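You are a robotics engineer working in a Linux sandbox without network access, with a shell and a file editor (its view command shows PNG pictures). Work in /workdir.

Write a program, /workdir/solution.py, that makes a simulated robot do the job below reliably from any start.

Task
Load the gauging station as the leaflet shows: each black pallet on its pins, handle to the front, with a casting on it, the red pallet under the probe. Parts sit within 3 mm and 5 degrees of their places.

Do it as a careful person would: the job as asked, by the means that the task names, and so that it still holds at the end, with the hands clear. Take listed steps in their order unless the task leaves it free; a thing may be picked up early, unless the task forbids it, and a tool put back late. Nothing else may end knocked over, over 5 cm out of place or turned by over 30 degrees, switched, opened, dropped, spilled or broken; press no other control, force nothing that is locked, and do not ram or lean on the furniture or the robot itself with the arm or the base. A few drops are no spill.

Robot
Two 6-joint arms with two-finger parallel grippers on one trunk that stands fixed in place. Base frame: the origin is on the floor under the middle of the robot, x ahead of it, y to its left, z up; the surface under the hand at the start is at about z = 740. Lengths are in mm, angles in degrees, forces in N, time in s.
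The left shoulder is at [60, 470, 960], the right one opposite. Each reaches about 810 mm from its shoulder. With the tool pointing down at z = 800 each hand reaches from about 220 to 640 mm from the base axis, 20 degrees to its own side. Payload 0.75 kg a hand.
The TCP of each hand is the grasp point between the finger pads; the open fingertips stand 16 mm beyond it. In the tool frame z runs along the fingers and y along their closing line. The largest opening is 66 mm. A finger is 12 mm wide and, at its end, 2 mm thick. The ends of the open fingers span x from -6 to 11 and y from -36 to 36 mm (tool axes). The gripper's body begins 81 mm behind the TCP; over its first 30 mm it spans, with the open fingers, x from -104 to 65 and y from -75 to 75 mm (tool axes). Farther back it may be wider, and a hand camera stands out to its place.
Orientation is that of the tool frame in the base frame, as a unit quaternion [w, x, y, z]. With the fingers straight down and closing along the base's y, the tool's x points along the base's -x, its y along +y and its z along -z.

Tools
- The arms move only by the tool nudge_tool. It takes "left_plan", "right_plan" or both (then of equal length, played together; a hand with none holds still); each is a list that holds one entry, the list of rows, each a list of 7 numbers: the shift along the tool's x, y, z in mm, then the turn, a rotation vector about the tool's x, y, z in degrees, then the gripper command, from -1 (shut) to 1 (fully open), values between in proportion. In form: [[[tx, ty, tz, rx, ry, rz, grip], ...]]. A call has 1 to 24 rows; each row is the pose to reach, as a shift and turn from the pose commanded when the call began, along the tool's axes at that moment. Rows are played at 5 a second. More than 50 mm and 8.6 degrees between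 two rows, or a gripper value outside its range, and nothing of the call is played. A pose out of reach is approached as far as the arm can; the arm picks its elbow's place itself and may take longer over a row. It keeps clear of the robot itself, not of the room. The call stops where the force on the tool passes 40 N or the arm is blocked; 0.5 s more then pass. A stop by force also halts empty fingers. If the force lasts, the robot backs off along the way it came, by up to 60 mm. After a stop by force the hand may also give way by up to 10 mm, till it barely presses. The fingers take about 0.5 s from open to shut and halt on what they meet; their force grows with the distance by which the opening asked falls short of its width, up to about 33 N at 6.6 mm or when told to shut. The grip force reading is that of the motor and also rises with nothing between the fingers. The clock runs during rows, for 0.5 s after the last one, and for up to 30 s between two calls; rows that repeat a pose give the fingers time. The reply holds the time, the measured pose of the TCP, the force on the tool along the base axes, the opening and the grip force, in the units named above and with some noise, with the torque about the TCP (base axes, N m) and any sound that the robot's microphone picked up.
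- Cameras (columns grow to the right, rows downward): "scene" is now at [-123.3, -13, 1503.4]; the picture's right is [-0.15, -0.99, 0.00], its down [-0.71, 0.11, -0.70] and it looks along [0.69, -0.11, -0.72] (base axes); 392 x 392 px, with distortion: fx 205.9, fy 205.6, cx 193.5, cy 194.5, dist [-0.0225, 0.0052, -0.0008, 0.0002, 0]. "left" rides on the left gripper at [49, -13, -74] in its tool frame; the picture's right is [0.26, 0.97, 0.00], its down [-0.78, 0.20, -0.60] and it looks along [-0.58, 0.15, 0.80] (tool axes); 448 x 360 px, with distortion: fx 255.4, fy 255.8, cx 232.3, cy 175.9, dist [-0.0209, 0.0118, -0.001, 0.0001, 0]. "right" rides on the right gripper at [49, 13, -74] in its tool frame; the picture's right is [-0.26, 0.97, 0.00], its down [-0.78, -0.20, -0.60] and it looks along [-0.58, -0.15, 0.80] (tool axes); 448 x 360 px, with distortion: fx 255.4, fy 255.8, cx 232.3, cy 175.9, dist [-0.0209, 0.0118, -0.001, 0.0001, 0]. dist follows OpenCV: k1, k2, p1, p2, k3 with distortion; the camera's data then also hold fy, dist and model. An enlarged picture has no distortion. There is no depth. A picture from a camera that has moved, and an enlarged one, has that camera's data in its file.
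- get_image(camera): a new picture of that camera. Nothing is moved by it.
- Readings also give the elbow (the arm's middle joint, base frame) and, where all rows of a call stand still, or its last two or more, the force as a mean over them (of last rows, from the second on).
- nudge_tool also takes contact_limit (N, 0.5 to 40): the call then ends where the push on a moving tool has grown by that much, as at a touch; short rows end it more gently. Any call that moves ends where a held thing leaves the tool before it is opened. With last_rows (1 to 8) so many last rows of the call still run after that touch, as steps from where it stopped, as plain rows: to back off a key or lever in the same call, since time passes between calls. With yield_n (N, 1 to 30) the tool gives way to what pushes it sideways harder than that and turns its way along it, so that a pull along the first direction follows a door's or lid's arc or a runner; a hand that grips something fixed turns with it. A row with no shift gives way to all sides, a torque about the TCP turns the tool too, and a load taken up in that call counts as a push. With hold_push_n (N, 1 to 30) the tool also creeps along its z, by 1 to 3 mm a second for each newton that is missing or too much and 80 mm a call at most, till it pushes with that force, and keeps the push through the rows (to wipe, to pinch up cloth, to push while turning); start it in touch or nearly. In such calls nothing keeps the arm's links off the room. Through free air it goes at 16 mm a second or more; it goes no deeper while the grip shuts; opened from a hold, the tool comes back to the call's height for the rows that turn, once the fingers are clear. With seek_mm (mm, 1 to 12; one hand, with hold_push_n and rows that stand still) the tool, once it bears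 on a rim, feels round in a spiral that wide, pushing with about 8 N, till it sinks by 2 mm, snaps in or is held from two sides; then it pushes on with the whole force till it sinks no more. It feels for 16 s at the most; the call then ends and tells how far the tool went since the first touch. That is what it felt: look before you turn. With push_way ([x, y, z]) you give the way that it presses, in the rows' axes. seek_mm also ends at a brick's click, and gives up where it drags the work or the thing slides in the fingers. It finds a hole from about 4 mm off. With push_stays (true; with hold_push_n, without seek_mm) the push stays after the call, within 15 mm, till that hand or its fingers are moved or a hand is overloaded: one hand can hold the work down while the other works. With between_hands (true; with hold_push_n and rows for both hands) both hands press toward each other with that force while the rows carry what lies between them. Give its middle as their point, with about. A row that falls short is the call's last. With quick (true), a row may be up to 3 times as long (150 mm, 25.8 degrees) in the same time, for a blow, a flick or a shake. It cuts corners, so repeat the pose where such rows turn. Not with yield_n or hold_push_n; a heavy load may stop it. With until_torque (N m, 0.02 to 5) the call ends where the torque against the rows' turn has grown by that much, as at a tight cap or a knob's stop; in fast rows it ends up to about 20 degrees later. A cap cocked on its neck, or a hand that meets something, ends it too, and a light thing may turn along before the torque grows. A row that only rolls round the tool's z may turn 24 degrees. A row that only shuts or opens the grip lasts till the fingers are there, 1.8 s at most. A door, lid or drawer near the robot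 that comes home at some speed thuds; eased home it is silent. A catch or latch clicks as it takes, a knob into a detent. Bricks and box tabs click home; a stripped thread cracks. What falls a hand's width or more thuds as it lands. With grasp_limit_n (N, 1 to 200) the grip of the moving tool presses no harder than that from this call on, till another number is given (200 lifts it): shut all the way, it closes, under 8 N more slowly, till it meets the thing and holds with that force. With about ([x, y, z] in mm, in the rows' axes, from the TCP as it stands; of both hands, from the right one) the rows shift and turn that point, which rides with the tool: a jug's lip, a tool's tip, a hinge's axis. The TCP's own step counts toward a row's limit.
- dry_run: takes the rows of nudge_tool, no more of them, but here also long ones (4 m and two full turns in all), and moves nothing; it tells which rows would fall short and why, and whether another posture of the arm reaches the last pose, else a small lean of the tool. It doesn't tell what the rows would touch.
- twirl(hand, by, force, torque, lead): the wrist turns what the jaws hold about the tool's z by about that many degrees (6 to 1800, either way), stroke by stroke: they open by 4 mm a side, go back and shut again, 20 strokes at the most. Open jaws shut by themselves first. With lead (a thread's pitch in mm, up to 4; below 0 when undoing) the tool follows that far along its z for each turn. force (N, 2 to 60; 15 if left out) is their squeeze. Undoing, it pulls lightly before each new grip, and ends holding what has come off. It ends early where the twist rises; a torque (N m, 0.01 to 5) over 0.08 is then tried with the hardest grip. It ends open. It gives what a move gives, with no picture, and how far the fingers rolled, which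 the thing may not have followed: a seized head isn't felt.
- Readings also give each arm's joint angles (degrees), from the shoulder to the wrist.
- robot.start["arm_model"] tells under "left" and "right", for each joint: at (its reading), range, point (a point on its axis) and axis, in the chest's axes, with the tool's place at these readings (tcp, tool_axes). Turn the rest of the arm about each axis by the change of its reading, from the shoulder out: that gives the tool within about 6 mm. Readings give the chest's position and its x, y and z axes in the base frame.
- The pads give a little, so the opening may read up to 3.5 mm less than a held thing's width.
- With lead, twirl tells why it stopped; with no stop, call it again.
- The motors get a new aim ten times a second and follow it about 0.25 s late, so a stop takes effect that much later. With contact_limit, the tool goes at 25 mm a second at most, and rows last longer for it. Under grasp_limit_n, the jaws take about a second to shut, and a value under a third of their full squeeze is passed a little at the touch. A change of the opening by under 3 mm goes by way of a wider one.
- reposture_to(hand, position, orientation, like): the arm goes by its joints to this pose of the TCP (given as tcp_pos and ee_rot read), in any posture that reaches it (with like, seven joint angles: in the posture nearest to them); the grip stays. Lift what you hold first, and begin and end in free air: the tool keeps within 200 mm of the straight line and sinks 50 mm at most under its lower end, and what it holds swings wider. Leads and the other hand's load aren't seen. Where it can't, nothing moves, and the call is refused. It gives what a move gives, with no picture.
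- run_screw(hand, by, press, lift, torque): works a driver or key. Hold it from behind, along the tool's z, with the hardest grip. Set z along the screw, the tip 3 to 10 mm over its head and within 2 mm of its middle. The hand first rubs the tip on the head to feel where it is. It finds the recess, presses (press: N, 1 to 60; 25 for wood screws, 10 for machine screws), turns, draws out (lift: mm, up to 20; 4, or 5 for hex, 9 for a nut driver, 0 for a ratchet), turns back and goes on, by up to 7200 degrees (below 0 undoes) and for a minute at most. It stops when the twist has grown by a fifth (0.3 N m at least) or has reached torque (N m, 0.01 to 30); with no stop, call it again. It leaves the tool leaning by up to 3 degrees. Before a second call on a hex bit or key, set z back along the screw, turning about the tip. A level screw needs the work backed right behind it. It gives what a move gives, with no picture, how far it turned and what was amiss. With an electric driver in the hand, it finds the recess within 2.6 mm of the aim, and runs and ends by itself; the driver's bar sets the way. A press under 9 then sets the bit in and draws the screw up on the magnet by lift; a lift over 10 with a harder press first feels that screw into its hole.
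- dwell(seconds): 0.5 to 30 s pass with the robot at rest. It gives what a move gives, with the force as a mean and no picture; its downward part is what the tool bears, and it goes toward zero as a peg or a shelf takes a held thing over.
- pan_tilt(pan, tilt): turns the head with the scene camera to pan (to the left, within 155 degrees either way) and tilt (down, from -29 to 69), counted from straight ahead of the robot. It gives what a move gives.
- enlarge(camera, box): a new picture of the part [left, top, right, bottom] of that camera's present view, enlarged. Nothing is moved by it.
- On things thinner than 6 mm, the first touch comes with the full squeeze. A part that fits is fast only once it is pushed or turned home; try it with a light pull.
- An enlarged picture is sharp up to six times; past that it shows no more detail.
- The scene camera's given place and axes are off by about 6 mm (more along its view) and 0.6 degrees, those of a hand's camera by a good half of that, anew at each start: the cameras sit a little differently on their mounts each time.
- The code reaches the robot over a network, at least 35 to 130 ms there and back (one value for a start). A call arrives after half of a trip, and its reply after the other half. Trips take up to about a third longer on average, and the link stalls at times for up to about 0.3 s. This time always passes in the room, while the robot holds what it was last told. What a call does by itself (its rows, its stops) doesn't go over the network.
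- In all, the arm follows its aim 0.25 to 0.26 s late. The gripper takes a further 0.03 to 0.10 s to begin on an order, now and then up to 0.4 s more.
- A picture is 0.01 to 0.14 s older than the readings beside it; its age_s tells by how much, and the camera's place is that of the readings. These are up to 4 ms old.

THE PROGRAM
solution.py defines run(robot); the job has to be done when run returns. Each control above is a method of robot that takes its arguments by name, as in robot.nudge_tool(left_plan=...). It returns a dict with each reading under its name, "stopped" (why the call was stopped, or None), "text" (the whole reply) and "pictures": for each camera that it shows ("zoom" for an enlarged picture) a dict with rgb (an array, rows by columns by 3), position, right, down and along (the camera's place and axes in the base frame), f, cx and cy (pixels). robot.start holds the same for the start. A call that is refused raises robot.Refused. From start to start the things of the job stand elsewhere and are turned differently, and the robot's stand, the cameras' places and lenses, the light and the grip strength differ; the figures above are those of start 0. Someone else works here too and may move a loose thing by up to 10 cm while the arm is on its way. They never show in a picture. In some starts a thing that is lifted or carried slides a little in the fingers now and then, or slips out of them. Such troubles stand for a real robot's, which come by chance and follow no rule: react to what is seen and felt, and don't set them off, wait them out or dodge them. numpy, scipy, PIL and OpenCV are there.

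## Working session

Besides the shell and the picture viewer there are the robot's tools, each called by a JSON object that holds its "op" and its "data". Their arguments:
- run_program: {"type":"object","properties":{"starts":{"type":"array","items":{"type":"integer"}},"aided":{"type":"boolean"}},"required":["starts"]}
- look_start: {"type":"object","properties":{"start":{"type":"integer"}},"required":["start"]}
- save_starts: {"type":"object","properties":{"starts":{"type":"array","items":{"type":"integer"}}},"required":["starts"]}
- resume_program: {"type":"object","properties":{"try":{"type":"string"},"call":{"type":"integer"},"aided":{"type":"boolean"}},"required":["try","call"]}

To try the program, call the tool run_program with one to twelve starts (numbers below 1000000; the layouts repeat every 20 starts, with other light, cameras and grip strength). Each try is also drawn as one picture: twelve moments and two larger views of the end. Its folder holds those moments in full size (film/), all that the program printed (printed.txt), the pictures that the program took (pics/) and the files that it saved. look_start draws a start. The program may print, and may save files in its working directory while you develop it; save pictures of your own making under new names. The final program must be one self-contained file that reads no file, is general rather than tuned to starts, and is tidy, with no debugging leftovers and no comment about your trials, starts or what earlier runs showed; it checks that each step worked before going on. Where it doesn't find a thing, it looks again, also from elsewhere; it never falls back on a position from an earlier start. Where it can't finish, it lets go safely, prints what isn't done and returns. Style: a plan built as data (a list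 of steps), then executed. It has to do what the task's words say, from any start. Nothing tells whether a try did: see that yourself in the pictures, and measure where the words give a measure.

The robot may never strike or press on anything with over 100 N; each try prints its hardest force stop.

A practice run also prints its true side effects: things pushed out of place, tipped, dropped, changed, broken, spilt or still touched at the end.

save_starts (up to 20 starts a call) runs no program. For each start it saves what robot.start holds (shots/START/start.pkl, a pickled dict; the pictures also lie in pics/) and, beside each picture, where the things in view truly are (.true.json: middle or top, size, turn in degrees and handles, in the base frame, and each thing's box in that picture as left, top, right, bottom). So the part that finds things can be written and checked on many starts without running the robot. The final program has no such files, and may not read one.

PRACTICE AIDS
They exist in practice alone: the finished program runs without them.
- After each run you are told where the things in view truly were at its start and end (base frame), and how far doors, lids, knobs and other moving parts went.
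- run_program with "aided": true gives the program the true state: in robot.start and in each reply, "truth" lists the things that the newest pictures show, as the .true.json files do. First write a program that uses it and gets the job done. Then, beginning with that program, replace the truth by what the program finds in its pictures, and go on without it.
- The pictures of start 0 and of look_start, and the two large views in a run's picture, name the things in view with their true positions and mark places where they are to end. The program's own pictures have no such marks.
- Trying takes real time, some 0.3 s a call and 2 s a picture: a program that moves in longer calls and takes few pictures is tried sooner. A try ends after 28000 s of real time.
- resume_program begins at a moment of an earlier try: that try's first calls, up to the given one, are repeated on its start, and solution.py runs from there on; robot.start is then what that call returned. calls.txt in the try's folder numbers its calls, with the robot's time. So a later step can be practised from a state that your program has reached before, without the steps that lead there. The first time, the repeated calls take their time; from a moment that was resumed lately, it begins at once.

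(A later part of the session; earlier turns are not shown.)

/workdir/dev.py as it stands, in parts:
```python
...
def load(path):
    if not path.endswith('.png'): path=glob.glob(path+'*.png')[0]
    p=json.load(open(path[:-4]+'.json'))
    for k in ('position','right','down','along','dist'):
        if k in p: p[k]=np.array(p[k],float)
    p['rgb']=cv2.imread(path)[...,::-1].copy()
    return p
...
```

```bash
cd /workdir && cat > m1.py <<'E'
import pickle, numpy as np
np.set_printoptions(precision=2,suppress=True,linewidth=200)
C=pickle.load(open('runs/058_start150764/calls.pkl','rb'))
for n,name,k,r in C:
    if 318<=n<=362 and name=='nudge_tool' and 'right_plan' in k:
        rows=np.array(k['right_plan'][0])
        print(n,len(rows),'pos',r['right_tcp_pos'],'F',r['right_force'],'q',r['right_joint angles'],'row',rows[-2,:6],rows[-1,:3])
E
python3 m1.py; sed -n 1,140p src/g_plan.py
```

```text
324 6 pos [460.3, -485.2, 818.3] F [-0.1, 0.1, -6.6] q [-7.8, 25.0, 0.0, 105.0, 14.0, 54.2, -13.5] row [ -6.03   5.11 -11.5    6.25   0.99  -0.02] [-2.74  2.62 -3.94]
326 18 pos [464.2, -434.2, 802.2] F [1.1, -0.2, -6.4] q [-0.6, 26.7, 0.0, 106.1, 15.2, 49.6, -8.1] row [ 4.97 45.93 35.62 -0.13  0.81  0.1 ] [ 0.6  46.93 26.5 ]
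328 18 pos [464.1, -382.1, 800.8] F [0.7, -2.5, -6.0] q [6.7, 27.2, 0.0, 105.4, 15.6, 48.3, -1.3] row [ 3.07 53.56 19.94 -0.33  0.59  0.15] [ 3.12 53.81 13.48]
330 6 pos [463.6, -382.6, 799.8] F [1.0, -2.5, -5.7] q [6.8, 27.3, 0.0, 105.5, 15.1, 48.1, -0.7] row [ 5.67 -2.78 10.24  0.58  1.52  0.16] [ 0.45 -0.2   0.77]
332 5 pos [463.5, -382.5, 799.8] F [-1.5, -2.4, -8.0] q [6.8, 27.3, 0.0, 105.5, 15.3, 48.2, -0.8] row [ 3.47 -0.53  8.78  0.12  1.18  0.35] [0.14 0.22 0.44]
334 5 pos [463.5, -382.5, 799.7] F [-0.3, -3.8, -5.3] q [6.8, 27.3, 0.0, 105.5, 15.3, 48.2, -0.7] row [ 3.52 -0.9   8.69  0.14  1.08  0.2 ] [0.11 0.13 0.21]
336 5 pos [463.6, -382.4, 799.0] F [-1.4, -2.7, -6.4] q [6.8, 27.4, 0.0, 105.5, 15.2, 48.1, -0.6] row [ 2.89 -0.96  8.6   0.23  1.01  0.13] [-0.2   0.05  0.06]
338 5 pos [463.5, -382.4, 799.1] F [0.4, -3.8, -5.6] q [6.8, 27.4, 0.0, 105.5, 15.2, 48.1, -0.5] row [ 0.97  1.42  0.34  0.12  0.33 -0.21] [0.23 0.07 0.06]
340 5 pos [463.5, -382.5, 799.1] F [-2.1, -4.1, -6.2] q [6.8, 27.4, 0.0, 105.5, 15.1, 48.1, -0.5] row [ 0.64  2.02  0.17 -0.18  0.08 -0.03] [-0.14  0.12 -0.12]
342 5 pos [463.4, -382.4, 799.1] F [2.1, -2.9, -7.7] q [6.8, 27.4, 0.0, 105.5, 15.1, 48.1, -0.5] row [ 1.04  2.41  0.3  -0.17  0.21 -0.15] [ 0.12  0.26 -0.01]
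344 5 pos [463.3, -382.4, 799.1] F [1.2, -3.2, -8.6] q [6.8, 27.4, 0.0, 105.5, 15.2, 48.2, -0.5] row [ 0.47  2.49  0.37 -0.3   0.01  0.01] [0.03 0.17 0.05]
346 5 pos [463.4, -382.4, 799.1] F [2.7, -4.1, -5.3] q [6.8, 27.3, 0.0, 105.5, 15.2, 48.1, -0.5] row [ 0.61  1.62  0.38  0.05  0.03 -0.3 ] [0.16 0.03 0.04]
348 5 pos [463.1, -382.3, 799.2] F [0.8, -2.2, -7.8] q [6.8, 27.3, 0.0, 105.5, 15.2, 48.1, -0.5] row [ 1.46  2.56  0.31 -0.31  0.37 -0.15] [ 0.43  0.1  -0.02]
350 5 pos [463.3, -382.5, 799.5] F [0.1, -3.1, -6.1] q [6.8, 27.3, 0.0, 105.5, 15.1, 48.2, -0.3] row [-1.56  1.63 -1.27  0.29 -0.24 -0.72] [-0.2   0.15 -0.22]
352 5 pos [462.9, -382.4, 799.7] F [0.6, -3.0, -6.9] q [6.8, 27.3, 0.0, 105.5, 15.1, 48.4, -0.3] row [ 0.46  2.78  0.25 -0.25  0.15 -0.24] [-0.05  0.25 -0.12]
358 5 pos [463.2, -382.4, 800.0] F [-0.6, -1.4, -7.4] q [6.8, 27.3, 0.0, 105.3, 15.2, 48.5, -0.5] row [-0.08 -1.97 -0.53  0.1   0.15  0.36] [-0.08 -1.97 -0.53]
359 15 pos [461.4, -436.3, 798.5] F [0.8, 0.5, -5.8] q [-0.7, 27.1, 0.0, 106.2, 14.8, 49.7, -7.7] row [ -2.83 -56.12 -17.49   0.47  -0.59  -0.29] [ -3.07 -54.91 -10.64]
360 16 pos [462.5, -490.5, 817.5] F [0.0, -0.6, -6.1] q [-8.2, 25.4, 0.0, 104.4, 13.4, 54.3, -13.4] row [ -6.43 -52.44 -39.31   0.63  -1.38  -0.42] [ -2.67 -51.16 -29.31]
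361 9 pos [441.2, -534.0, 806.5] F [0.2, -0.1, -7.2] q [-15.1, 23.4, 0.0, 110.7, 14.6, 48.2, -12.7] row [ 18.52 -46.91  -3.56   0.2   -4.09   9.63] [ 19.6  -46.56   3.22]
362 10 pos [440.5, -534.9, 776.3] F [-0.1, -0.7, -5.7] q [-15.3, 27.6, 0.0, 111.3, 15.7, 43.7, -14.6] row [ 5.27 -9.2  37.91 -0.17  1.21  0.63] [-0.04 -6.14 29.63]

# ---------------------------------------------------------------- room to move

MARGIN = 32.0  # kept on the way, where the hand's place is known from the motors alone


def body_clearance(hand, place, things, limit):
    """How near the gripper's body and the arm come to the things and the table."""
    elbow, wrist, _ = hand.links(hand.joints(place))
    body, arm = apply(place, GRIPPER.skin), np.vstack([np.linspace(end, elbow, 10) for end in (hand.shoulder, wrist)])
    return min(nearest(body, things, limit), body[:, 2].min() - TABLE_Z, nearest(arm, things, limit + 38) - 38)


def platform_clearance(hand, place, limit):
    """The robot keeps its hands off its platform by their readings, and as if they were fully open."""
    points = np.vstack([GRIPPER.skin, fingers_shape(FULL_OPENING).skin])
    return PLATFORM.distance(apply(hand.reading(place), points), limit)


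def clearance(hand, place, things, limit=MARGIN):
    """How near the hand, its arm and its load come to anything."""
    points = apply(place, fingers_shape(round(hand.width)).skin)
    if hand.load:
        points = np.vstack([points, apply(place @ hand.hold, hand.load.shape.skin)])
    return min(body_clearance(hand, place, things, limit), platform_clearance(hand, place, limit),
               nearest(points, things, limit), PLATFORM.distance(points, limit), points[:, 2].min() - TABLE_Z)


def raised(hand, place, height):
    """A place lifted to a height and drawn in toward the shoulder as far as the arm's reach asks."""
    if height <= place[2, 3]:
        return place
    place = shifted(place, z=height - place[2, 3])
    inward = hand.shoulder[:2] - (place[:2, 3] - WRIST_TO_TCP * place[:2, 2])
    for _ in range(40):
        if hand.angles(place)[2] > JOINT_RANGE[2, 0] + 4:
            break
        place = shifted(place, *(5 * inward / norm(inward)))
    return place


def standoff(place, distance):
    """A place back from another, half along the fingers and half upward."""
    way = [0, 0, 1] - place[:3, 2]
    return shifted(place, *(distance * way / norm(way)))


def sweep(hand, first, last, keep_level):
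    """A smooth way between two places, by the joints or with the load kept level; empty if there is none."""
    start, end = hand.angles(first), hand.angles(last)
    span = max(gap(first, last)[0] / 22, np.abs((end - start) / [2.5, 2.5, 3, 5, 5, 6]).max())
    shares = eased(1 + int(1.5 * span))
    path = [hand.in_room(hand.pose_at(start + share * (end - start))) for share in shares]
    if not keep_level:
        return path
    yaw = yaw_of(last @ inv(first))
    for swing in (yaw, yaw - 360 * np.sign(yaw)):
        lean = rotvec(turn((0, 0, -swing)) @ last[:3, :3] @ first[:3, :3].T)
        turns = [turn((0, 0, share * swing)) @ turn(share * lean) @ first[:3, :3] for share in shares]
        level_path = [frame(place[:3, 3] + WRIST_TO_TCP * (axes[:, 2] - place[:3, 2]), axes)
                      for place, axes in zip(path, turns)]
        leeway = hand.leeway([first] + level_path)
        if np.abs(np.diff(hand.angles([first] + level_path), axis=0)).max() < 12 \
                and leeway.min() > min(0, leeway[0], leeway[-1]) - 1:
            return level_path
    return []


# A way's height, and its middle stop: how far along, how much of the turn is done, and how far toward the robot.
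DETOURS = sorted(itertools.product((0, 830, 860, 900, 950, 1000, 1060, 1130),
                                   [(0, 0, 0), *itertools.product((0.2, 0.6, 0.9, 1.15), (0, 0.5, 1), (70, 130, 190))]),
                 key=lambda detour: max(detour[0], 800) + 0.3 * detour[1][2])


def route(hand, start, goal, things, keep_level=False):
    """The lowest way from start to goal that keeps the margin, as far as its ends do; empty if there is none."""
    ends, lifts = [(end, clearance(hand, end, things)) for end in (start, goal)], {}

    def is_clear(place):
        wanted = min([MARGIN] + [room + 0.15 * gap(place, end)[0] for end, room in ends])
        return clearance(hand, place, things) > wanted - 4

    for height, (share, turned, pull) in DETOURS:
        if 0 < height <= min(start[2, 3], goal[2, 3]):
            continue
        if height not in lifts:
            lifts[height] = [raised(hand, start, height), raised(hand, goal, height)]
        stops = lifts[height]
        if pull:
            position = blend(*stops, share)[:3, 3] - [pull, 0, 0]
            position[2] = max(stop[2, 3] for stop in stops)
            stops = [stops[0], frame(position, blend(*stops, turned)[:3, :3]), stops[1]]
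        if not all(stop is start or stop is goal or hand.leeway(stop) > -3 and is_clear(stop) for stop in stops):
            continue
        legs = [sweep(hand, first, last, keep_level)
                for first, last in zip([start] + stops, stops + [goal]) if first is not last]
        path = [place for leg in legs for place in leg]
        if all(legs) and all(map(is_clear, path[4::8] + path[::8] + path[2::4])):
            return path
    return []


# ---------------------------------------------------------------- where to watch from

def lookouts(hand, centre, scenes, obstacles):
    """Places from which the hand's camera sees much of each scene (things, and others before them), the best first."""
    choices = []
    for distance, slope, heading in itertools.product((220, 270, 330, 400), (25, 38, 50, 60), range(0, 360, 15)):
        axes = tool(heading, slope)
        camera = frame(centre - distance * axes[:, 2], axes)
        turns = [axes @ turn((0, 0, spin)) @ turn((0, 14, 0)) for spin in range(-150, 151, 30)]
        places = [frame(camera[:3, 3] - each @ hand.mount[:3, 3], each) for each in turns]
        places = [(leeway, place) for leeway, place in zip(hand.leeway(places), places) if leeway > 3]
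        if places and nearest(camera[None, :3, 3], obstacles, 60) >= 60:
            seen = [outlines(things, others, camera)[:, :3] for things, others in scenes]
            seen = [points[norm(points - centre, axis=1) < 170] for points in seen]
            for leeway, place in places:
                counts = np.array([min(hand.in_view(place, points), 160) for points in seen])
                ease = min(leeway + 40, 60) * (130 - slope) / max(distance, 300)
                choices.append((counts.min() * counts.mean() * ease, place))
    for _, place in sorted(choices, key=lambda choice: -choice[0]):
        if clearance(hand, place, obstacles, 50) >= 50:
            yield place


# ---------------------------------------------------------------- choosing grips

@dataclass(eq=False)
class Grip:
    """A way to hold a kind of thing."""
    pose: np.ndarray  # the tool's, in the thing's frame
    liking: float
    opening: float
    width: tuple  # what the fingers read when they hold it


@dataclass
class Handling:
    """How a kind of thing is held and brought to its seat."""
    grips: list
```

View /workdir/runs/058_start150764/d083.jpg

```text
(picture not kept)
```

```bash
cd /workdir && cat > m2.py <<'E'
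import glob,re,sys,collections,numpy as np
H=collections.Counter(); long=[]
for f in sorted(glob.glob('runs/05[1-38]_*/dbg.txt')):
    cur=[];kind=None
    for l in open(f):
        if l.startswith('move '): kind=l.split()[1]; cur=[]
        if 'LOAD' in l: cur.append(l)
        if ('FINAL' in l or 'TROUBLE' in l) and cur:
            H[kind,len(cur)]+=1
            if len(cur)>=(9 if kind=='red' else 7): long.append((f,kind,cur,l))
            cur=[]
for k in sorted(H): print(k,H[k])
for f,kind,cur,l in long:
    print(f,kind)
    for c in cur: print('   ',re.sub(r'shift.*el','el',c.strip())[:120])
    print('   ',l.strip())
E
python3 m2.py; sed -n 140,306p src/g_plan.py
```

```text
('black', 3) 79
('black', 4) 29
('black', 5) 15
('black', 6) 10
('black', 7) 6
('black', 8) 1
('black', 9) 2
('black', 11) 2
('black', 34) 1
('casting', 2) 1
('casting', 3) 111
('casting', 4) 24
('casting', 5) 6
('casting', 6) 1
('casting', 7) 2
('casting', 8) 1
('casting', 9) 2
('casting', 12) 1
('red', 4) 28
('red', 5) 13
('red', 6) 6
('red', 7) 1
('red', 8) 1
('red', 10) 1
('red', 15) 1
runs/051_start301/dbg.txt black
    LOAD [-1.7   1.32 39.43  0.59  0.22 -0.05] shift [-0.4   6.07 -3.28] twist [ 2.13 -1.81  0.8 ]
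    LOAD [ 0.43  0.17  8.1   0.05  0.15 -0.14] shift [-0.2   6.14 -3.01] twist [ 2.08 -1.87  0.56]
    LOAD [ 0.73 -0.87  5.27  0.48 -0.5   0.37] shift [ 0.04  5.85 -2.82] twist [ 2.68 -2.02  0.59]
    LOAD [ 1.   -1.27  5.77 -0.44 -0.48  0.14] shift [-0.06  6.02 -2.92] twist [ 2.64 -2.08  0.54]
    LOAD [ 1.02 -1.91 15.54 -0.59 -0.19  0.29] shift [-0.39  6.08 -3.42] twist [ 2.66 -1.96  0.76]
    LOAD [ 0.36 -0.43 11.94 -0.17 -0.05 -0.04] shift [-0.37  6.03 -3.33] twist [ 2.75 -1.98  0.67]
    LOAD [ 0.84 -1.11  5.26 -0.3  -0.38  0.19] shift [-0.08  5.94 -3.21] twist [ 2.71 -2.07  0.51]
    LOAD [ 0.38 -0.45  0.44 -0.14 -0.28  0.28] shift [-0.39  6.2  -3.3 ] twist [ 2.87 -1.96  0.59]
    FINAL [ 0.21 -0.41  0.33 -0.07 -0.39  0.29]
runs/051_start303/dbg.txt casting
    LOAD [ 1.33 -0.93 42.03 -0.55 -0.12  0.02] shift [ 9.24 -2.09  0.42] twist [ 1.94 -2.42 -2.79]
    LOAD [ 0.58 -0.79 10.25 -0.47 -0.42 -0.12] shift [ 8.79 -1.99  0.17] twist [ 1.97 -2.35 -2.93]
    LOAD [ 0.7  -0.32 15.7   0.03 -0.08 -0.25] shift [ 8.96 -1.98  0.09] twist [ 1.93 -2.35 -3.  ]
    LOAD [-0.83 -0.12  3.88  0.17  2.55 -0.04] shift [ 8.63 -1.95  0.16] twist [ 1.89 -4.75 -3.09]
    LOAD [ 0.84  1.31 21.1   0.02  0.17  0.22] shift [ 8.43 -1.95 -0.22] twist [ 1.98 -4.77 -2.87]
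    LOAD [-0.81  0.1   3.48  0.21  1.99  0.25] shift [ 8.39 -1.98 -0.49] twist [ 1.97 -6.6  -2.9 ]
    LOAD [ 0.75 -0.09 15.18 -0.12 -0.05  0.22] shift [ 8.1  -1.7  -0.53] twist [ 1.88 -6.61 -2.79]
    LOAD [-0.44 -0.4   0.52 -0.04  0.47  0.15] shift [ 8.32 -1.86 -0.53] twist [ 1.92 -7.02 -2.72]
    FINAL [-0.12 -0.42 -0.63 -0.04  0.32 -0.24]
runs/051_start308/dbg.txt black
    LOAD [-0.86 -0.3  51.89 -0.25 -1.36 -0.25] shift [  0.82 -12.83  -0.77] twist [0.4  1.75 3.22]
    LOAD [-0.52  0.16 10.74  0.16  0.13 -0.11] shift [  0.8  -13.15  -0.93] twist [0.34 1.69 3.27]
    LOAD [ 1.46 -1.88  6.04 -0.   -0.41  0.03] shift [  0.57 -13.28  -0.92] twist [0.93 1.73 3.35]
    LOAD [ 1.36 -2.12  6.74 -0.39 -0.63  0.07] shift [  0.36 -13.37  -0.66] twist [0.97 1.76 3.32]
    LOAD [ 0.39 -1.76 11.24 -0.11 -0.34 -0.22] shift [  0.49 -13.2   -1.05] twist [1.01 1.71 3.37]
    LOAD [ 0.16 -0.78 10.92  0.07 -0.12 -0.02] shift [  0.34 -12.76  -1.38] twist [1.11 1.8  3.44]
    LOAD [ 1.67 -2.34  6.38 -0.47 -0.38 -0.05] shift [  0.32 -13.19  -1.02] twist [1.05 1.74 3.44]
    LOAD [ 1.82 -2.41  6.99 -0.71 -0.46 -0.17] shift [  0.25 -12.8   -0.86] twist [1.15 1.8  3.2 ]
    LOAD [ 1.06 -1.   13.38 -0.55 -0.34  0.06] shift [  0.4  -12.94  -0.9 ] twist [0.89 1.66 3.41]
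    LOAD [ 0.99 -1.44  5.81 -0.35 -0.43 -0.21] shift [  0.44 -12.87  -0.73] twist [1.1  1.76 3.27]
    LOAD [ 1.39 -1.75  6.18 -0.86 -0.5  -0.1 ] shift [  0.48 -12.85  -0.75] twist [1.   1.76 3.26]
    LOAD [-0.25  0.64  7.69  0.23  0.19 -0.13] shift [  0.3  -12.79  -1.4 ] twist [1.   1.68 3.28]
    LOAD [ 1.37 -1.8   6.45 -0.54 -0.46  0.07] shift [  0.45 -13.06  -0.57] twist [0.98 1.77 3.36]
    LOAD [ 1.35 -1.83  6.66 -0.71 -0.81 -0.01] shift [  0.47 -13.11  -0.51] twist [0.96 1.78 3.35]
    LOAD [-0.9   0.56 12.    0.03 -0.07 -0.15] shift [  0.22 -12.64  -0.75] twist [1.05 1.87 3.38]
    LOAD [ 0.78 -1.11  5.67 -0.24 -0.24  0.11] shift [  0.37 -12.98  -0.53] twist [1.02 1.88 3.34]
    LOAD [ 2.25 -2.86  7.4  -0.52 -0.54 -0.16] shift [  0.64 -13.16  -0.51] twist [1.08 1.81 3.27]
    LOAD [-0.6   0.7   8.73  0.01  0.08  0.14] shift [  0.75 -13.03  -1.04] twist [1.11 1.67 3.27]
    LOAD [ 1.14 -1.09  5.61 -0.42 -0.43  0.12] shift [  0.43 -12.68  -1.14] twist [1.1 1.6 3.3]
    LOAD [ 1.36 -1.58  6.12 -0.47 -0.46 -0.02] shift [  0.36 -12.77  -0.89] twist [1.13 1.69 3.29]
    LOAD [ 0.58  0.6  11.76  0.   -0.1  -0.03] shift [  0.47 -12.33  -1.02] twist [1.12 1.75 3.45]
    LOAD [ 0.72 -0.87  5.46 -0.17 -0.37 -0.08] shift [  0.37 -12.75  -0.77] twist [1.28 1.62 3.28]
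    LOAD [ 0.68 -0.81  5.87 -0.44 -0.45  0.13] shift [  0.36 -12.81  -0.82] twist [1.34 1.68 3.37]
    LOAD [-0.47  1.73 10.73  0.06  0.17  0.14] shift [  0.33 -12.83  -0.52] twist [1.17 1.8  3.43]
    LOAD [ 1.28  0.57 11.33  0.16 -0.16 -0.05] shift [  0.34 -12.82  -1.09] twist [1.33 1.74 3.33]
    LOAD [ 1.41 -1.85  6.66 -0.1  -0.38  0.05] shift [  0.34 -13.02  -0.47] twist [1.75 1.71 3.47]
    LOAD [ 1.84 -2.64  7.74 -0.53 -0.6  -0.03] shift [  0.37 -12.9   -0.44] twist [1.81 1.83 3.38]
    LOAD [ 0.12 -0.44  8.3   0.02  0.05  0.16] shift [  0.55 -12.91  -0.49] twist [1.78 1.68 3.45]
    LOAD [ 0.96 -1.1   5.71 -0.62 -0.46  0.06] shift [  0.65 -12.71  -0.72] twist [1.73 1.78 3.35]
    LOAD [ 1.92 -2.49  7.61 -0.55 -0.89 -0.04] shift [  0.4  -13.02  -0.43] twist [1.9  1.82 3.47]
    LOAD [ 1.38  0.46 11.78 -0.07 -0.53  0.04] shift [  0.44 -12.71  -1.04] twist [1.94 1.71 3.42]
    LOAD [ 1.67 -1.91  6.57 -0.62 -0.45  0.23] shift [  0.73 -12.93  -0.55] twist [1.98 1.84 3.43]
    LOAD [ 1.96 -2.23  6.93 -0.44 -0.6   0.19] shift [  0.75 -12.99  -0.63] twist [2.07 1.77 3.37]
    LOAD [ 0.98  0.08 14.83 -0.31 -0.15  0.06] shift [  0.63 -13.09  -0.47] twist [1.99 1.83 3.34]
    TROUBLE the black pallet doesn't go in
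runs/051_start308/dbg.txt black
    LOAD [-1.14  1.62 40.53  0.11  0.05 -0.02] shift [  0.22 -11.26  -2.76] twist [0.28 1.46 3.41]
    LOAD [ 2.24 -0.94 14.16 -0.04 -0.21  0.11] shift [  0.75 -11.38  -2.55] twist [0.38 1.58 3.35]
    LOAD [ 0.71 -1.19 11.8  -0.21 -0.21 -0.15] shift [  0.74 -11.44  -2.84] twist [0.24 1.48 3.37]
    LOAD [ 0.19 -0.33  4.79  0.17 -0.12  0.19] shift [  0.43 -11.21  -2.81] twist [0.68 1.58 3.46]
    LOAD [ 1.34 -1.7   5.5  -0.62 -0.55  0.04] shift [  0.56 -11.25  -2.69] twist [0.57 1.55 3.45]
    LOAD [ 0.42 -0.35 11.94 -0.12 -0.09 -0.16] shift [  0.41 -11.03  -2.74] twist [0.49 1.44 3.4 ]
    LOAD [ 0.31 -0.63  0.22  0.18 -0.16 -0.23] shift [  0.48 -11.5   -2.52] twist [0.77 1.43 3.57]
    FINAL [ 0.17 -0.54  0.21  0.16 -0.4  -0.23]
runs/051_start308/dbg.txt casting
    LOAD [-2.79 -2.13 32.61  0.5   1.27  0.26] shift [  2.77 -12.74  -0.08] twist [ 0.62  1.02 -0.21]
    LOAD [-0.5  -0.87 23.2  -0.14 -0.28  0.47] shift [  3.18 -12.87   0.11] twist [0.56 1.11 0.34]
    LOAD [ 2.39 -0.81 14.49  0.23  3.8  -0.41] shift [  3.11 -12.2   -0.16] twist [-3.2   3.97 -0.21]
    LOAD [ 0.02 -0.2  12.76 -0.17  2.23 -0.03] shift [  3.64 -12.05   0.83] twist [-5.03  4.98 -0.54]
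    LOAD [ 2.62  1.05 20.79 -0.02 -0.4   0.24] shift [  3.67 -12.06   0.99] twist [-5.15  5.02 -0.51]
    LOAD [ 0.07 -0.31 16.47 -0.03  0.07  0.01] shift [  3.86 -11.88   0.61] twist [-5.21  5.24 -0.46]
    LOAD [ 0.44 -0.13  2.65 -0.11 -0.45 -0.13] shift [  4.04 -11.83   0.35] twist [-4.84  5.13 -0.44]
    FINAL [ 0.5  -0.14 -0.45  0.3   0.09 -0.46]
runs/051_start308/dbg.txt casting
    LOAD [-1.   -0.76 43.39 -0.03  0.33 -0.03] shift [ -0.26 -10.62  -0.11] twist [-1.39 -0.09  3.79]
    LOAD [-0.21  1.92 13.9  -0.09  0.37  0.26] shift [ -0.36 -11.13   0.01] twist [-1.53  0.06  3.94]
    LOAD [-0.05  0.44 18.07  0.1   0.07 -0.18] shift [ -0.4  -11.06   0.06] twist [-1.41  0.    3.72]
    LOAD [ 0.69 -1.21  8.93  1.8   6.22  1.03] shift [ -0.25 -11.32   2.15] twist [0.86 6.77 4.98]
    LOAD [-1.13 -0.3   4.52  0.73 15.24  0.7 ] shift [ -0.25 -11.32   2.15] twist [0.86 6.77 4.98]
    LOAD [ 0.68 -1.66 18.28 -1.38 -0.09  0.11] shift [ -0.25 -11.76   2.52] twist [-0.34  6.6   5.2 ]
    LOAD [ 0.01 -0.95 18.06 -0.16  0.1   0.15] shift [ -0.36 -11.61   2.21] twist [-0.24  6.48  5.33]
    LOAD [ 0.15 -0.88  8.19 -0.64  7.45  0.1 ] shift [ -0.36 -11.61   2.21] twist [-0.24  6.48  5.33]
    LOAD [ 0.46 -0.69  8.39 -1.54  6.15  0.27] shift [ -0.36 -11.61   2.21] twist [-0.24  6.48  5.33]
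    TROUBLE the casting has turned in the fingers
runs/051_start314/dbg.txt casting
    LOAD [-0.16 -1.01 49.49 -0.11 -0.05 -0.07] shift [ -4.41 -10.28  -4.42] twist [ 0.67 -2.15 -2.06]
    LOAD [-0.42  0.56  7.12  0.14 -2.05  0.3 ] shift [ -4.75 -10.16  -4.59] twist [ 2.75 -3.45 -1.77]
    LOAD [-2.18 -1.52 13.56 -0.28  0.18 -0.34] shift [ -4.   -11.58  -4.74] twist [ 2.65 -3.64 -2.09]
    LOAD [ 1.44 -1.41 28.16 -0.54 -0.97 -0.42] shift [ -4.97 -11.68  -5.5 ] twist [ 2.73 -3.63 -2.38]
    LOAD [-0.18  0.4  17.96 -0.03 -1.32  0.55] shift [ -5.11 -12.2   -3.61] twist [ 4.07 -4.27 -2.23]
    LOAD [ 3.03 -1.78 25.05 -1.2  -2.33  0.42] shift [-1.44 -9.4   9.53] twist [ 5.31 -6.03 -1.7 ]
    LOAD [ 0.2   1.27 20.93 -3.32 -8.93 -4.06] shift [-1.44 -9.4   9.53] twist [ 5.31 -6.03 -1.7 ]
    LOAD [-33.91  12.83  10.5    0.12  -0.02  -0.72] shift [ 0.47 -8.09  9.14] twist [ 5.3  -5.79 -2.25]
    LOAD [-34.9   11.48  10.09  -1.56   2.37   0.05] shift [ 0.76 -7.39  9.82] twist [ 2.4  -5.85 -2.03]
    LOAD [-27.72  10.72  13.29  -0.08  -0.32   0.1 ] shift [ 0.18 -8.52  8.53] twist [ 2.38 -5.72 -2.03]
    LOAD [-26.91  10.22  11.33  -0.58  -4.14  -1.13] shift [-0.9  -9.45  9.72] twist [ 5.67 -8.05 -3.18]
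    LOAD [-38.85  14.95  18.78  -0.5   -1.93  -0.07] shift [-0.9  -9.45  9.72] twist [ 5.67 -8.05 -3.18]
    TROUBLE the left hand doesn't see the casting
runs/051_start314/dbg.txt casting
    LOAD [-0.63 -0.14 40.78  0.19  0.03 -0.42] shift [-3.35  5.31 -3.73] twist [-1.83  3.63  3.29]
    LOAD [-0.04  0.37 16.63  0.15  0.22  0.23] shift [-2.8   5.31 -3.37] twist [-1.77  3.6   3.51]
    LOAD [ 0.72  0.18  8.08 -0.1   4.57  0.1 ] shift [-2.56  6.52 -3.  ] twist [-1.48  8.79  3.65]
    LOAD [-0.73 -0.01  3.09 -1.04 10.68  0.94] shift [-2.56  6.52 -3.  ] twist [-1.48  8.79  3.65]
    LOAD [ 4.37  4.85 17.84 -0.18 -0.79  1.22] shift [-0.5  11.95 -5.49] twist [-1.21  8.44  4.65]
    LOAD [-0.73 -1.21 17.05 -0.08  0.1  -0.07] shift [-0.14 11.45 -5.02] twist [-1.1   8.5   4.68]
    LOAD [-0.6   0.81  1.47 -1.56 -0.14 -0.94] shift [-0.42 11.9  -3.99] twist [-2.41  8.33  3.74]
    FINAL [-0.56 -0.01 -0.59  0.16 -0.14 -0.17]
runs/051_start315/dbg.txt casting
    LOAD [-1.76  0.78 42.14  0.14  0.39 -5.45] shift [-6.67 -4.03  0.52] twist [-1.91  2.43  3.99]
    LOAD [ 0.89 -0.56 13.82  0.11  0.1   0.07] shift [-6.31 -4.3   0.12] twist [-1.95  2.28  3.88]
    LOAD [ 1.05 -0.16  3.39  0.34  1.72  0.54] shift [-5.9  -4.66  0.5 ] twist [-1.56  4.22  4.49]
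    LOAD [ 1.38  0.55 18.43 -0.13 -0.17 -0.06] shift [-6.2  -4.31  0.34] twist [-1.63  4.31  4.31]
    LOAD [ 1.44  0.09  3.59 -0.06 -0.39 -0.18] shift [-6.03 -4.3   0.21] twist [-1.67  4.31  4.19]
    LOAD [-0.31  0.36 18.78 -0.04 -0.1  -0.07] shift [-6.28 -3.93  0.48] twist [-1.64  4.26  4.07]
    LOAD [ 1.22  0.12  2.85 -0.15 -0.16  0.28] shift [-6.36 -4.23  0.15] twist [-1.53  4.32  4.42]
    LOAD [ 0.62 -0.46 19.57 -0.14 -0.08 -0.32] shift [-6.24 -4.14  0.37] twist [-1.62  4.41  4.16]
    LOAD [ 0.89  0.26  1.53  0.05  0.56 -0.38] shift [-6.05 -4.18  0.2 ] twist [-1.52  4.93  4.01]
    FINAL [ 0.72  0.41 -0.79 -0.27  0.    0.23]
runs/051_start316/dbg.txt black
    LOAD [-0.38  1.09 41.32 -0.01 -0.08 -0.11] shift [  2.93 -17.74  -3.78] twist [ 0.63 -2.68 -1.58]
    LOAD [-0.11  0.26 11.22 -0.18  0.11  0.08] shift [  3.51 -17.81  -3.73] twist [ 0.46 -2.64 -1.55]
    LOAD [ 1.47 -0.94  5.56 -0.31 -0.49  0.43] shift [  3.68 -17.97  -3.82] twist [ 0.43 -2.69 -1.59]
    LOAD [ 1.47 -1.34  5.39 -0.3  -0.39  0.5 ] shift [  3.74 -18.47  -4.07] twist [ 0.53 -2.66 -1.6 ]
    LOAD [ 1.21 -1.15 11.94 -0.28 -0.14  0.15] shift [  3.49 -18.36  -3.92] twist [ 0.53 -2.58 -1.63]
    LOAD [-1.04  0.56 10.56  0.12  0.11 -0.07] shift [  3.67 -18.39  -3.82] twist [ 0.6  -2.65 -1.62]
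    LOAD [ 0.39 -0.31  0.03 -0.13 -0.17  0.2 ] shift [  3.47 -18.16  -4.07] twist [ 0.52 -2.6  -1.59]
    FINAL [ 0.5  -0.22 -0.11 -0.18 -0.37  0.31]
runs/052_start415/dbg.txt black
    LOAD [-2.78 -2.59 40.43  0.41  0.58 -0.55] el 72.0 aim [0. 0.]
    LOAD [-0.53  1.51  9.94  0.25 -0.04 -0.06] el 75.0 aim [0. 0.]
    LOAD [-0.31  0.73 10.39  0.27  0.16 -0.09] el 74.0 aim [0. 0.]
    LOAD [ 0.56 -1.4   6.52  0.92 -0.74  0.85] el 75.0 aim [0. 0.]
    LOAD [-0.07 -0.9   2.81 -0.21 -0.88 -0.31] el 76.0 aim [-0.39  0.98]
    LOAD [ 0.33  1.21 14.04  0.02 -0.24 -0.29] el 75.0 aim [-0.39  0.98]
    LOAD [ 0.21 -1.02  1.83  0.11 -0.39  0.42] el 75.0 aim [-0.39  0.98]
    FINAL [ 0.   -1.23  1.26  0.1   0.46  0.35]
runs/052_start415/dbg.txt black
    LOAD [ 0.08  0.71 41.48 -0.14  0.1   0.23] el 59.0 aim [0. 0.]
    LOAD [ 0.97 -1.45 12.58 -0.42 -0.23  0.11] el 62.0 aim [0. 0.]
    LOAD [-1.57  1.53  9.69  0.2   0.21  0.03] el 62.0 aim [0. 0.]
    LOAD [-1.69  0.6  10.47  0.03  0.41  0.15] el 62.0 aim [0. 0.]
    LOAD [ 0.54  0.06 11.62 -0.   -0.16 -0.11] el 62.0 aim [0. 0.]
    LOAD [ 0.65 -0.89  5.37  0.04 -0.31  0.24] el 62.0 aim [0. 0.]
    LOAD [ 0.6  -0.19  5.31  0.12 -0.35  0.75] el 63.0 aim [-0.46  0.62]
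    LOAD [-0.98 -0.06 11.08  0.02 -0.09 -0.2 ] el 63.0 aim [-0.46  0.62]
    LOAD [ 0.08  0.08  0.58  0.01 -0.27 -0.19] el 63.0 aim [-0.46  0.62]
    FINAL [-0.01 -0.04  0.48  0.03 -0.06 -0.19]
runs/052_start417/dbg.txt black
    LOAD [ 0.51 -0.91 42.6  -0.21 -0.01 -0.05] el 51.0 aim [0. 0.]
    LOAD [-2.15  1.82  6.31  0.24  0.4  -0.11] el 55.0 aim [0. 0.]
    LOAD [-2.69  0.65  7.47  0.32  0.41 -0.16] el 55.0 aim [0. 0.]
    LOAD [-2.36  0.32  8.23  0.16  0.36  0.06] el 55.0 aim [0. 0.]
    LOAD [-1.13  1.54  8.85 -0.01  0.28  0.09] el 54.0 aim [0. 0.]
    LOAD [-0.72  1.08 10.84  0.17  0.13  0.09] el 54.0 aim [0. 0.]
    LOAD [ 1.05 -0.03  5.05 -0.16 -0.22  0.11] el 54.0 aim [0. 0.]
    LOAD [ 2.   -1.37  6.66 -0.45 -0.86  0.05] el 55.0 aim [-0.73  0.02]
    LOAD [ 0.18 -0.19 11.83  0.05 -0.11  0.11] el 54.0 aim [-0.73  0.02]
    LOAD [ 0.89 -0.28  5.32 -0.22 -0.34  0.32] el 55.0 aim [-0.73  0.02]
    LOAD [ 0.15  0.28  0.47  0.17 -0.37  0.19] el 55.0 aim [-1.36  0.22]
    FINAL [ 0.06 -0.05  0.62  0.18 -0.01  0.19]
runs/052_start419/dbg.txt black
    LOAD [ 0.61 -1.28 50.8  -0.39 -0.84 -0.29] el 64.0 aim [0. 0.]
    LOAD [-2.43  0.32  9.09  0.3   0.57 -0.34] el 66.0 aim [0. 0.]
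    LOAD [ 0.41 -0.04 11.95  0.   -0.2  -0.1 ] el 66.0 aim [0. 0.]
    LOAD [ 0.85 -0.95  5.28  0.09 -0.19  0.08] el 66.0 aim [0. 0.]
    LOAD [ 1.6  -1.61  6.37 -0.62 -0.56 -0.08] el 67.0 aim [-0.59  0.67]
    LOAD [ 0.08  0.06 11.65 -0.09 -0.22 -0.04] el 66.0 aim [-0.59  0.67]
    LOAD [ 0.13 -0.55  1.23 -0.21 -0.07 -0.31] el 67.0 aim [-0.59  0.67]
    FINAL [ 0.18 -0.42  0.68  0.54 -0.27 -0.36]
runs/053_start510/dbg.txt black
    LOAD [-1.3   0.37 42.66  0.13  0.09  0.15] el 60.0 aim [0. 0.]
    LOAD [-1.11  0.13  8.77  0.11  0.11 -0.45] el 63.0 aim [0. 0.]
    LOAD [ 1.08 -2.08  7.33 -0.46 -0.32  0.3 ] el 63.0 aim [0. 0.]
    LOAD [ 0.76 -1.99  7.26 -0.47 -0.6  -0.2 ] el 64.0 aim [-0.76  1.46]
    LOAD [ 0.03  1.69 10.47 -0.22 -0.23 -0.18] el 63.0 aim [-0.76  1.46]
    LOAD [-0.05 -0.71  6.28 -0.37 -0.54 -0.21] el 64.0 aim [-0.76  1.46]
    LOAD [ 0.05 -0.48  1.62 -0.25 -0.4  -0.27] el 64.0 aim [-0.72  1.95]
    FINAL [ 0.01 -0.52  1.38 -0.1  -0.27 -0.33]
runs/053_start516/dbg.txt black
    LOAD [-1.02  1.54 38.06  0.5   0.68  0.13] el 64.0 aim [0. 0.]
    LOAD [-1.7   1.7   6.72  0.57  0.2  -0.21] el 67.0 aim [0. 0.]
    LOAD [ 2.09 -3.31 20.14 -0.88 -0.58  0.11] el 67.0 aim [0. 0.]
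    LOAD [ 0.04 -0.07 14.77  0.27  0.04  0.05] el 67.0 aim [0. 0.]
    LOAD [ 1.02 -1.26  5.23  0.28 -0.37  0.05] el 67.0 aim [0. 0.]
    LOAD [ 1.08 -1.1   5.42 -0.04 -0.5   0.27] el 68.0 aim [-0.72  0.88]
    LOAD [-0.75 -0.57  9.84 -0.27  0.2  -0.05] el 68.0 aim [-0.72  0.88]
    LOAD [ 0.86 -1.22  5.29 -0.18 -0.53 -0.05] el 69.0 aim [-0.72  0.88]
    LOAD [ 0.28 -0.6   1.18 -0.35 -0.45 -0.31] el 70.0 aim [-1.32  1.73]
    FINAL [ 0.09 -0.43  0.64  0.56 -0.5  -0.45]
runs/053_start517/dbg.txt black
    LOAD [-1.82  0.73 38.85  0.61 -0.1   0.01] el 56.0 aim [0. 0.]
    LOAD [ 1.83 -1.97 20.45 -0.32 -0.74 -0.16] el 57.0 aim [0. 0.]
    LOAD [-0.15  2.44  7.75  0.01 -0.18  0.29] el 58.0 aim [0. 0.]
    LOAD [ 2.12 -3.18 18.62 -0.26 -0.37 -0.32] el 56.0 aim [0. 0.]
    LOAD [ 2.79 -1.27 20.37 -0.38 -0.85  0.05] el 57.0 aim [0. 0.]
    LOAD [-0.48  0.92  7.88  0.31  0.21  0.14] el 58.0 aim [0. 0.]
    LOAD [ 0.39 -0.64  0.46  0.2  -0.1   0.06] el 58.0 aim [0. 0.]
    FINAL [ 0.15 -0.52  0.37 -0.05 -0.27  0.16]
runs/058_start150764/dbg.txt red
    LOAD [-105.92    2.24   30.19    0.49   -0.26   -0.28] el 105.0 aim [0. 0.]
    LOAD [-54.37  -1.32  13.97  -0.08  -0.2   -0.  ] el 106.0 aim [0. 0.]
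    LOAD [-1.71 -1.17 12.87 -0.2  -0.27  0.17] el 105.0 aim [0. 0.]
    LOAD [-2.35 -0.96 11.65 -0.15  0.03 -0.09] el 105.0 aim [0. 0.]
    LOAD [-2.08 -0.82 11.75 -0.13 -0.03 -0.06] el 106.0 aim [0. 0.]
    LOAD [-2.03 -0.8  11.69 -0.06 -0.04 -0.15] el 106.0 aim [0. 0.]
    LOAD [-2.11 -1.17 10.74 -0.09  0.01 -0.22] el 105.0 aim [0. 0.]
    LOAD [-2.09 -1.08 10.85 -0.04  0.04 -0.24] el 106.0 aim [0. 0.]
    LOAD [-2.22 -1.13 10.76 -0.04  0.1  -0.28] el 106.0 aim [0. 0.]
    LOAD [-2.09 -1.   10.92 -0.03  0.05 -0.24] el 106.0 aim [0. 0.]
    LOAD [-2.04 -0.95 10.89  0.02 -0.   -0.32] el 106.0 aim [0. 0.]
    LOAD [-2.16 -1.27 10.82 -0.1   0.07 -0.34] el 106.0 aim [0. 0.]
    LOAD [-1.93 -0.9  10.97  0.01 -0.03 -0.38] el 106.0 aim [0. 0.]
    LOAD [-2.23 -0.74 10.9   0.08  0.09 -0.36] el 105.0 aim [0. 0.]
    LOAD [-2.05 -0.17 11.25  0.24  0.04 -0.36] el 105.0 aim [0. 0.]
    TROUBLE the red pallet doesn't go in
runs/058_start371849/dbg.txt red
    LOAD [-104.61    0.58   31.96    0.2    -0.46    0.14] el 116.0 aim [0. 0.]
    LOAD [-54.89   1.41  13.52   0.3    0.25  -0.03] el 115.0 aim [0. 0.]
    LOAD [ 1.35  2.06 10.21  0.12  0.36 -0.12] el 112.0 aim [0. 0.]
    LOAD [ 1.39  1.05 11.59 -0.04 -0.13  0.16] el 112.0 aim [0. 0.]
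    LOAD [-0.01 -1.18 11.47  0.02 -0.03 -0.19] el 111.0 aim [0. 0.]
    LOAD [ 0.46  0.2   4.77  3.74 -0.95  1.65] el 111.0 aim [0. 0.]
    LOAD [ 0.66  0.51  5.13  5.23 -1.55  2.28] el 114.0 aim [-0.32 -0.14]
    LOAD [-1.94 -3.54 11.37 -0.97  0.78 -0.52] el 118.0 aim [-0.32 -0.14]
    LOAD [-1.59 -0.38 11.64 -0.05  0.01  0.05] el 118.0 aim [-0.32 -0.14]
    LOAD [ 0.01 -0.43 -0.19 -0.07  0.09  0.17] el 118.0 aim [-0.32 -0.14]
    FINAL [-0.06 -0.2  -0.18 -0.05  0.27  0.17]
runs/058_start58290/dbg.txt black
    LOAD [-0.06 -0.44 42.15  0.16  0.46  0.34] el 57.0 aim [0. 0.]
    LOAD [-2.75 -0.7   8.04  0.15  0.15 -0.62] el 60.0 aim [0. 0.]
    LOAD [ 0.68 -0.51 11.37  0.05 -0.45 -0.11] el 59.0 aim [0. 0.]
    LOAD [ 1.48 -2.5   9.27 -0.35 -0.55 -0.18] el 59.0 aim [0. 0.]
    LOAD [-1.34  1.12  7.47  0.07  0.44 -0.14] el 60.0 aim [-1.04  1.75]
    LOAD [-1.15 -0.74  4.83 -0.36 -0.35 -0.26] el 60.0 aim [-1.04  1.75]
    LOAD [-1.3  -0.89  5.19 -0.43 -0.41 -0.47] el 60.0 aim [-0.24  2.27]
    LOAD [ 3.3   1.76 23.98 -0.33 -0.87 -0.03] el 59.0 aim [-0.24  2.27]
    LOAD [-0.31  2.58 12.06  0.02 -0.28 -0.08] el 60.0 aim [-0.24  2.27]
    LOAD [-1.14 -0.97  4.96 -0.09 -0.33 -0.4 ] el 60.0 aim [-0.24  2.27]
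    LOAD [-1.11 -0.89  1.21  0.3   0.03 -0.21] el 60.0 aim [0.56 2.5 ]
    FINAL [-1.64 -0.69  0.88  0.28  0.51 -0.12]
    grips: list
    makeshifts: list  # weaker grips, only to get it out of an awkward place
    turns: list  # the turns about its z that leave it the same
    entry: float  # how high over its seat it meets the pins or the spigot
    last: float  # to what height over its seat it is lowered
    play: tuple  # how high and how tilted it may be when it is let go
    approach: list  # (x, z) from its seat: where it is looked at on its way in


def pallet_grips(x, z, liking, opening, width, lean=0, most=50, headings=(-90, 90)):
    """Fingers that close along a pallet's length, unless headings turn them, so that its weight can't swing it.

    Their ends are at x and z; they tilt to the side by up to most, and lean back toward the handle's end."""
    grips = []
    for heading, tilt in itertools.product(headings, range(-most, most + 1, 10)):
        axes = turn((0, -lean, 0)) @ tool(heading, tilt)
        tips = np.array([x, 0, z + 4.5 * abs(np.sin(np.radians(tilt)))])
        grips.append(Grip(frame(tips - axes @ FINGERTIP, axes), liking * (1 - abs(tilt) / 250), opening, width))
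    return grips


def casting_grip(tilt, depth, liking):
    """Castings are held across their wall, between the lugs."""
    axes = tool(0, tilt)
    pose = frame([0, 0, depth] - axes @ (FINGERTIP - [0, 0, 6]), axes)
    return Grip(pose, liking * (1 - abs(tilt) / 200), FULL_OPENING, (45, 58))


def pallet_handling(z, liking, opening, width, approach):
    """Pallets are held by the ends of their handle, or by the round fitting on their top."""
    grips = pallet_grips(-69.2, 15.8, 1.0, FULL_OPENING, (55, 60)) + pallet_grips(0, z, liking, opening, width)
    grips += pallet_grips(-68.2, 10.0, 0.7, FULL_OPENING, (58.5, 64), lean=17, most=20)
    makeshifts = pallet_grips(0, z, liking / 2, opening, width, headings=(0, 45, 135, 180, -135, -45))
    return Handling(grips, makeshifts, [0], PIN_HEIGHT, -2, (0, 3.5), approach)


HANDLING = {
    "black": pallet_handling(21.5, 0.7, 28, (14, 19), [(0, 42), (0, 11)]),
    "red": pallet_handling(21, 0.9, 54, (36, 42), [(-105, 32), (-55, 14), (0, 11)]),
    "casting": Handling([casting_grip(tilt, *kind) for tilt in range(-50, 51, 10) for kind in ((10, 1.0), (15, 0.7))],
                        [], list(range(0, 360, LUG_PITCH)), SPIGOT_TOP - BOSS_TOP, 0.5, (6.5, 16), [(0, 44), (0, 17)]),
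}
LOOK_DISTANCES = (80, 28)  # from where a hand looks at what it is about to grip
STRAIGHT_UP = [(0, 0, 38)]
RELAY_LIKING = 0.6  # for setting a thing down on its way and gripping it anew


def ways_out(thing, things):
    """Rows of shifts that lead a thing into free air, the best first: up, unless the probe's bridge is in the way."""
    def room(stops):
        return [apart(thing.moved(shift), things[:1], 4)
                for first, last in zip(stops, stops[1:]) for shift in np.linspace(first, last, 10)]

    if min(room([(0, 0, 25), (0, 0, 110)])) > 1:
        return [STRAIGHT_UP]
    rise = np.array([0, 0, max(0, 11 - fall(thing, things))])
    steps = [(0, -55, 0), (0, 55, 0), (-40, 0, 10), (0, -12, 22), (0, 12, 22)] @ things[0].pose[:3, :3].T
    ways = [[rise, rise + step, rise + 2 * step + [0, 0, 18]] for step in steps]
    ways.sort(key=lambda way: -np.mean(room(way)))
    return ways[:1] + [way for way in ways[1:] if min(room(way)) > 0]


@dataclass
class Hold:
    """A way to hold a thing where it is taken or left."""
    hand: Hand
    grip: Grip
    pose: np.ndarray  # the thing's
    way: list  # shifts from there into free air
    seating: bool = False
    score: float = 1.0

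    @property
    def place(self):
        return self.pose @ self.grip.pose

    @property
    def hover(self):
        return shifted(self.place, *self.way[-1])

    def room(self, things):
        """From 0 to 1, how much room the hand has for it."""
        hand, place = self.hand, self.place
        places = [place, standoff(place, LOOK_DISTANCES[0])] + [shifted(place, *shift) for shift in self.way]
        score = min(1.0, hand.leeway(places).min() / 18)
        for place in places:
            if score > 0:
                fingers = apply(place, fingers_shape(self.grip.opening).skin)
                score = min(score, (nearest(fingers, things, 11) - 2) / 9, (fingers[:, 2].min() - TABLE_Z + 5) / 3,
                            (platform_clearance(hand, place, 27) - 3) / 24,
                            (body_clearance(hand, place, things, 24) - 5) / 19)
        return score


def holds(hands, kind, pose, way, things, seating=False):
    """All holds that have room, for any of the thing's like poses."""
    handling, found = HANDLING[kind], []
    grips = handling.grips if seating else handling.grips + handling.makeshifts
    for hand, grip, yaw in itertools.product(hands, grips, handling.turns):
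        hold = Hold(hand, grip, pose @ level(0, 0, 0, yaw), way, seating)
        hold.score = grip.liking * hold.room(things)
        if hold.score > 0:
            found.append(hold)
    return found


@dataclass
class Move:
    """A thing's way from one hold to another with the same grip."""
    thing: Thing
    take: Hold
    leave: Hold
    score: float


def direct_moves(thing, takes, leaves):
    """A move for each pair of holds with one hand and grip."""
    def score(take, leave):
        worse, better = sorted((take.score, leave.score))
        return worse * better ** 0.3 * (1.1 - gap(take.pose, leave.pose)[1] / 900)

    return [Move(thing, take, leave, score(take, leave)) for take in takes for leave in leaves
            if take.hand is leave.hand and take.grip is leave.grip]


def free_centres(kind, things, tried):
    """Where a part may be set down next: on the table round the station, and a casting in the tray as well."""
    centres = [apply(things[0].pose, (x, y, 0)) for x in range(-220, 81, 30) for y in range(-520, 351, 30)]
    centres = [centre for centre in centres if centre[0] > 270 and nearest(centre[None] + [0, 0, 10], things, 65) >= 65]
    trays = [thing for thing in things if thing.kind == "tray" and kind == "casting"]
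    centres += [apply(tray.pose, (0, y, TRAY_FLOOR)) for tray in trays for y in range(-100, 101, 20)]
    return [centre for centre in centres if all(norm(centre - other) > 25 for other in tried)]


def relay_moves(thing, takes, leaves, things, tried, count=6):
    """Moves to a free spot from where one of the leaves' grips leads on, or at least the hand that is to go on."""
    centres, turns = free_centres(thing.kind, things, tried), HANDLING[thing.kind].turns
    liking = RELAY_LIKING ** (1 + len(tried))
    if not (takes and leaves and centres):
        return []
    leaves = leaves + [Hold(hand, grip, thing.pose, STRAIGHT_UP, score=0.1) for grip in HANDLING[thing.kind].grips
                       for hand in {hold.hand for hold in leaves} - {hold.hand for hold in takes}]
    margin = 15 if thing.kind == "casting" else 25
    spots = np.array([[level(*centre, yaw) for yaw in range(0, 360, 20)] for centre in centres])
    firsts, seconds = (np.array([np.minimum(hold.score, hold.hand.leeway(spots @ hold.grip.pose) / 22)
                                 for hold in each]) for each in (takes, leaves))
    onward = np.max([np.roll(seconds.max(axis=0), yaw // 20, axis=1) for yaw in turns], axis=0)
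    hopes = np.minimum(firsts.max(axis=0), onward) * (1 - norm(spots[..., :3, 3] - thing.pose[:3, 3], axis=-1) / 1500)
    moves = []
    for index in np.argsort(-hopes, axis=None)[:1500]:
        where = np.unravel_index(index, hopes.shape)
        spot, take = spots[where], takes[firsts[:, where[0], where[1]].argmax()]
        if hopes[where] < 0.03 or sum(move.score > liking * (hopes[where] - 0.15) for move in moves) >= count:
            break
        if nearest(apply(spot, thing.shape.skin), things, margin) < margin:
            continue
        leave = Hold(take.hand, take.grip, spot, STRAIGHT_UP)
        score, rooms = min(hopes[where], leave.room(things)), []
        for yaw in turns if score > 0 else []:
            second = seconds[:, where[0], (where[1] + yaw // 20) % hopes.shape[1]]
            best = leaves[second.argmax()]
            again = Hold(best.hand, best.grip, spot @ level(0, 0, 0, yaw), STRAIGHT_UP)
            rooms.append(min(second.max(), best.grip.liking * again.room(things)))
        if max(rooms, default=0) > 0:
            score = liking * min(score, max(rooms)) * (1 - gap(take.pose, spot)[1] / 900)
            moves.append(Move(thing, take, leave, score))
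    return moves
```

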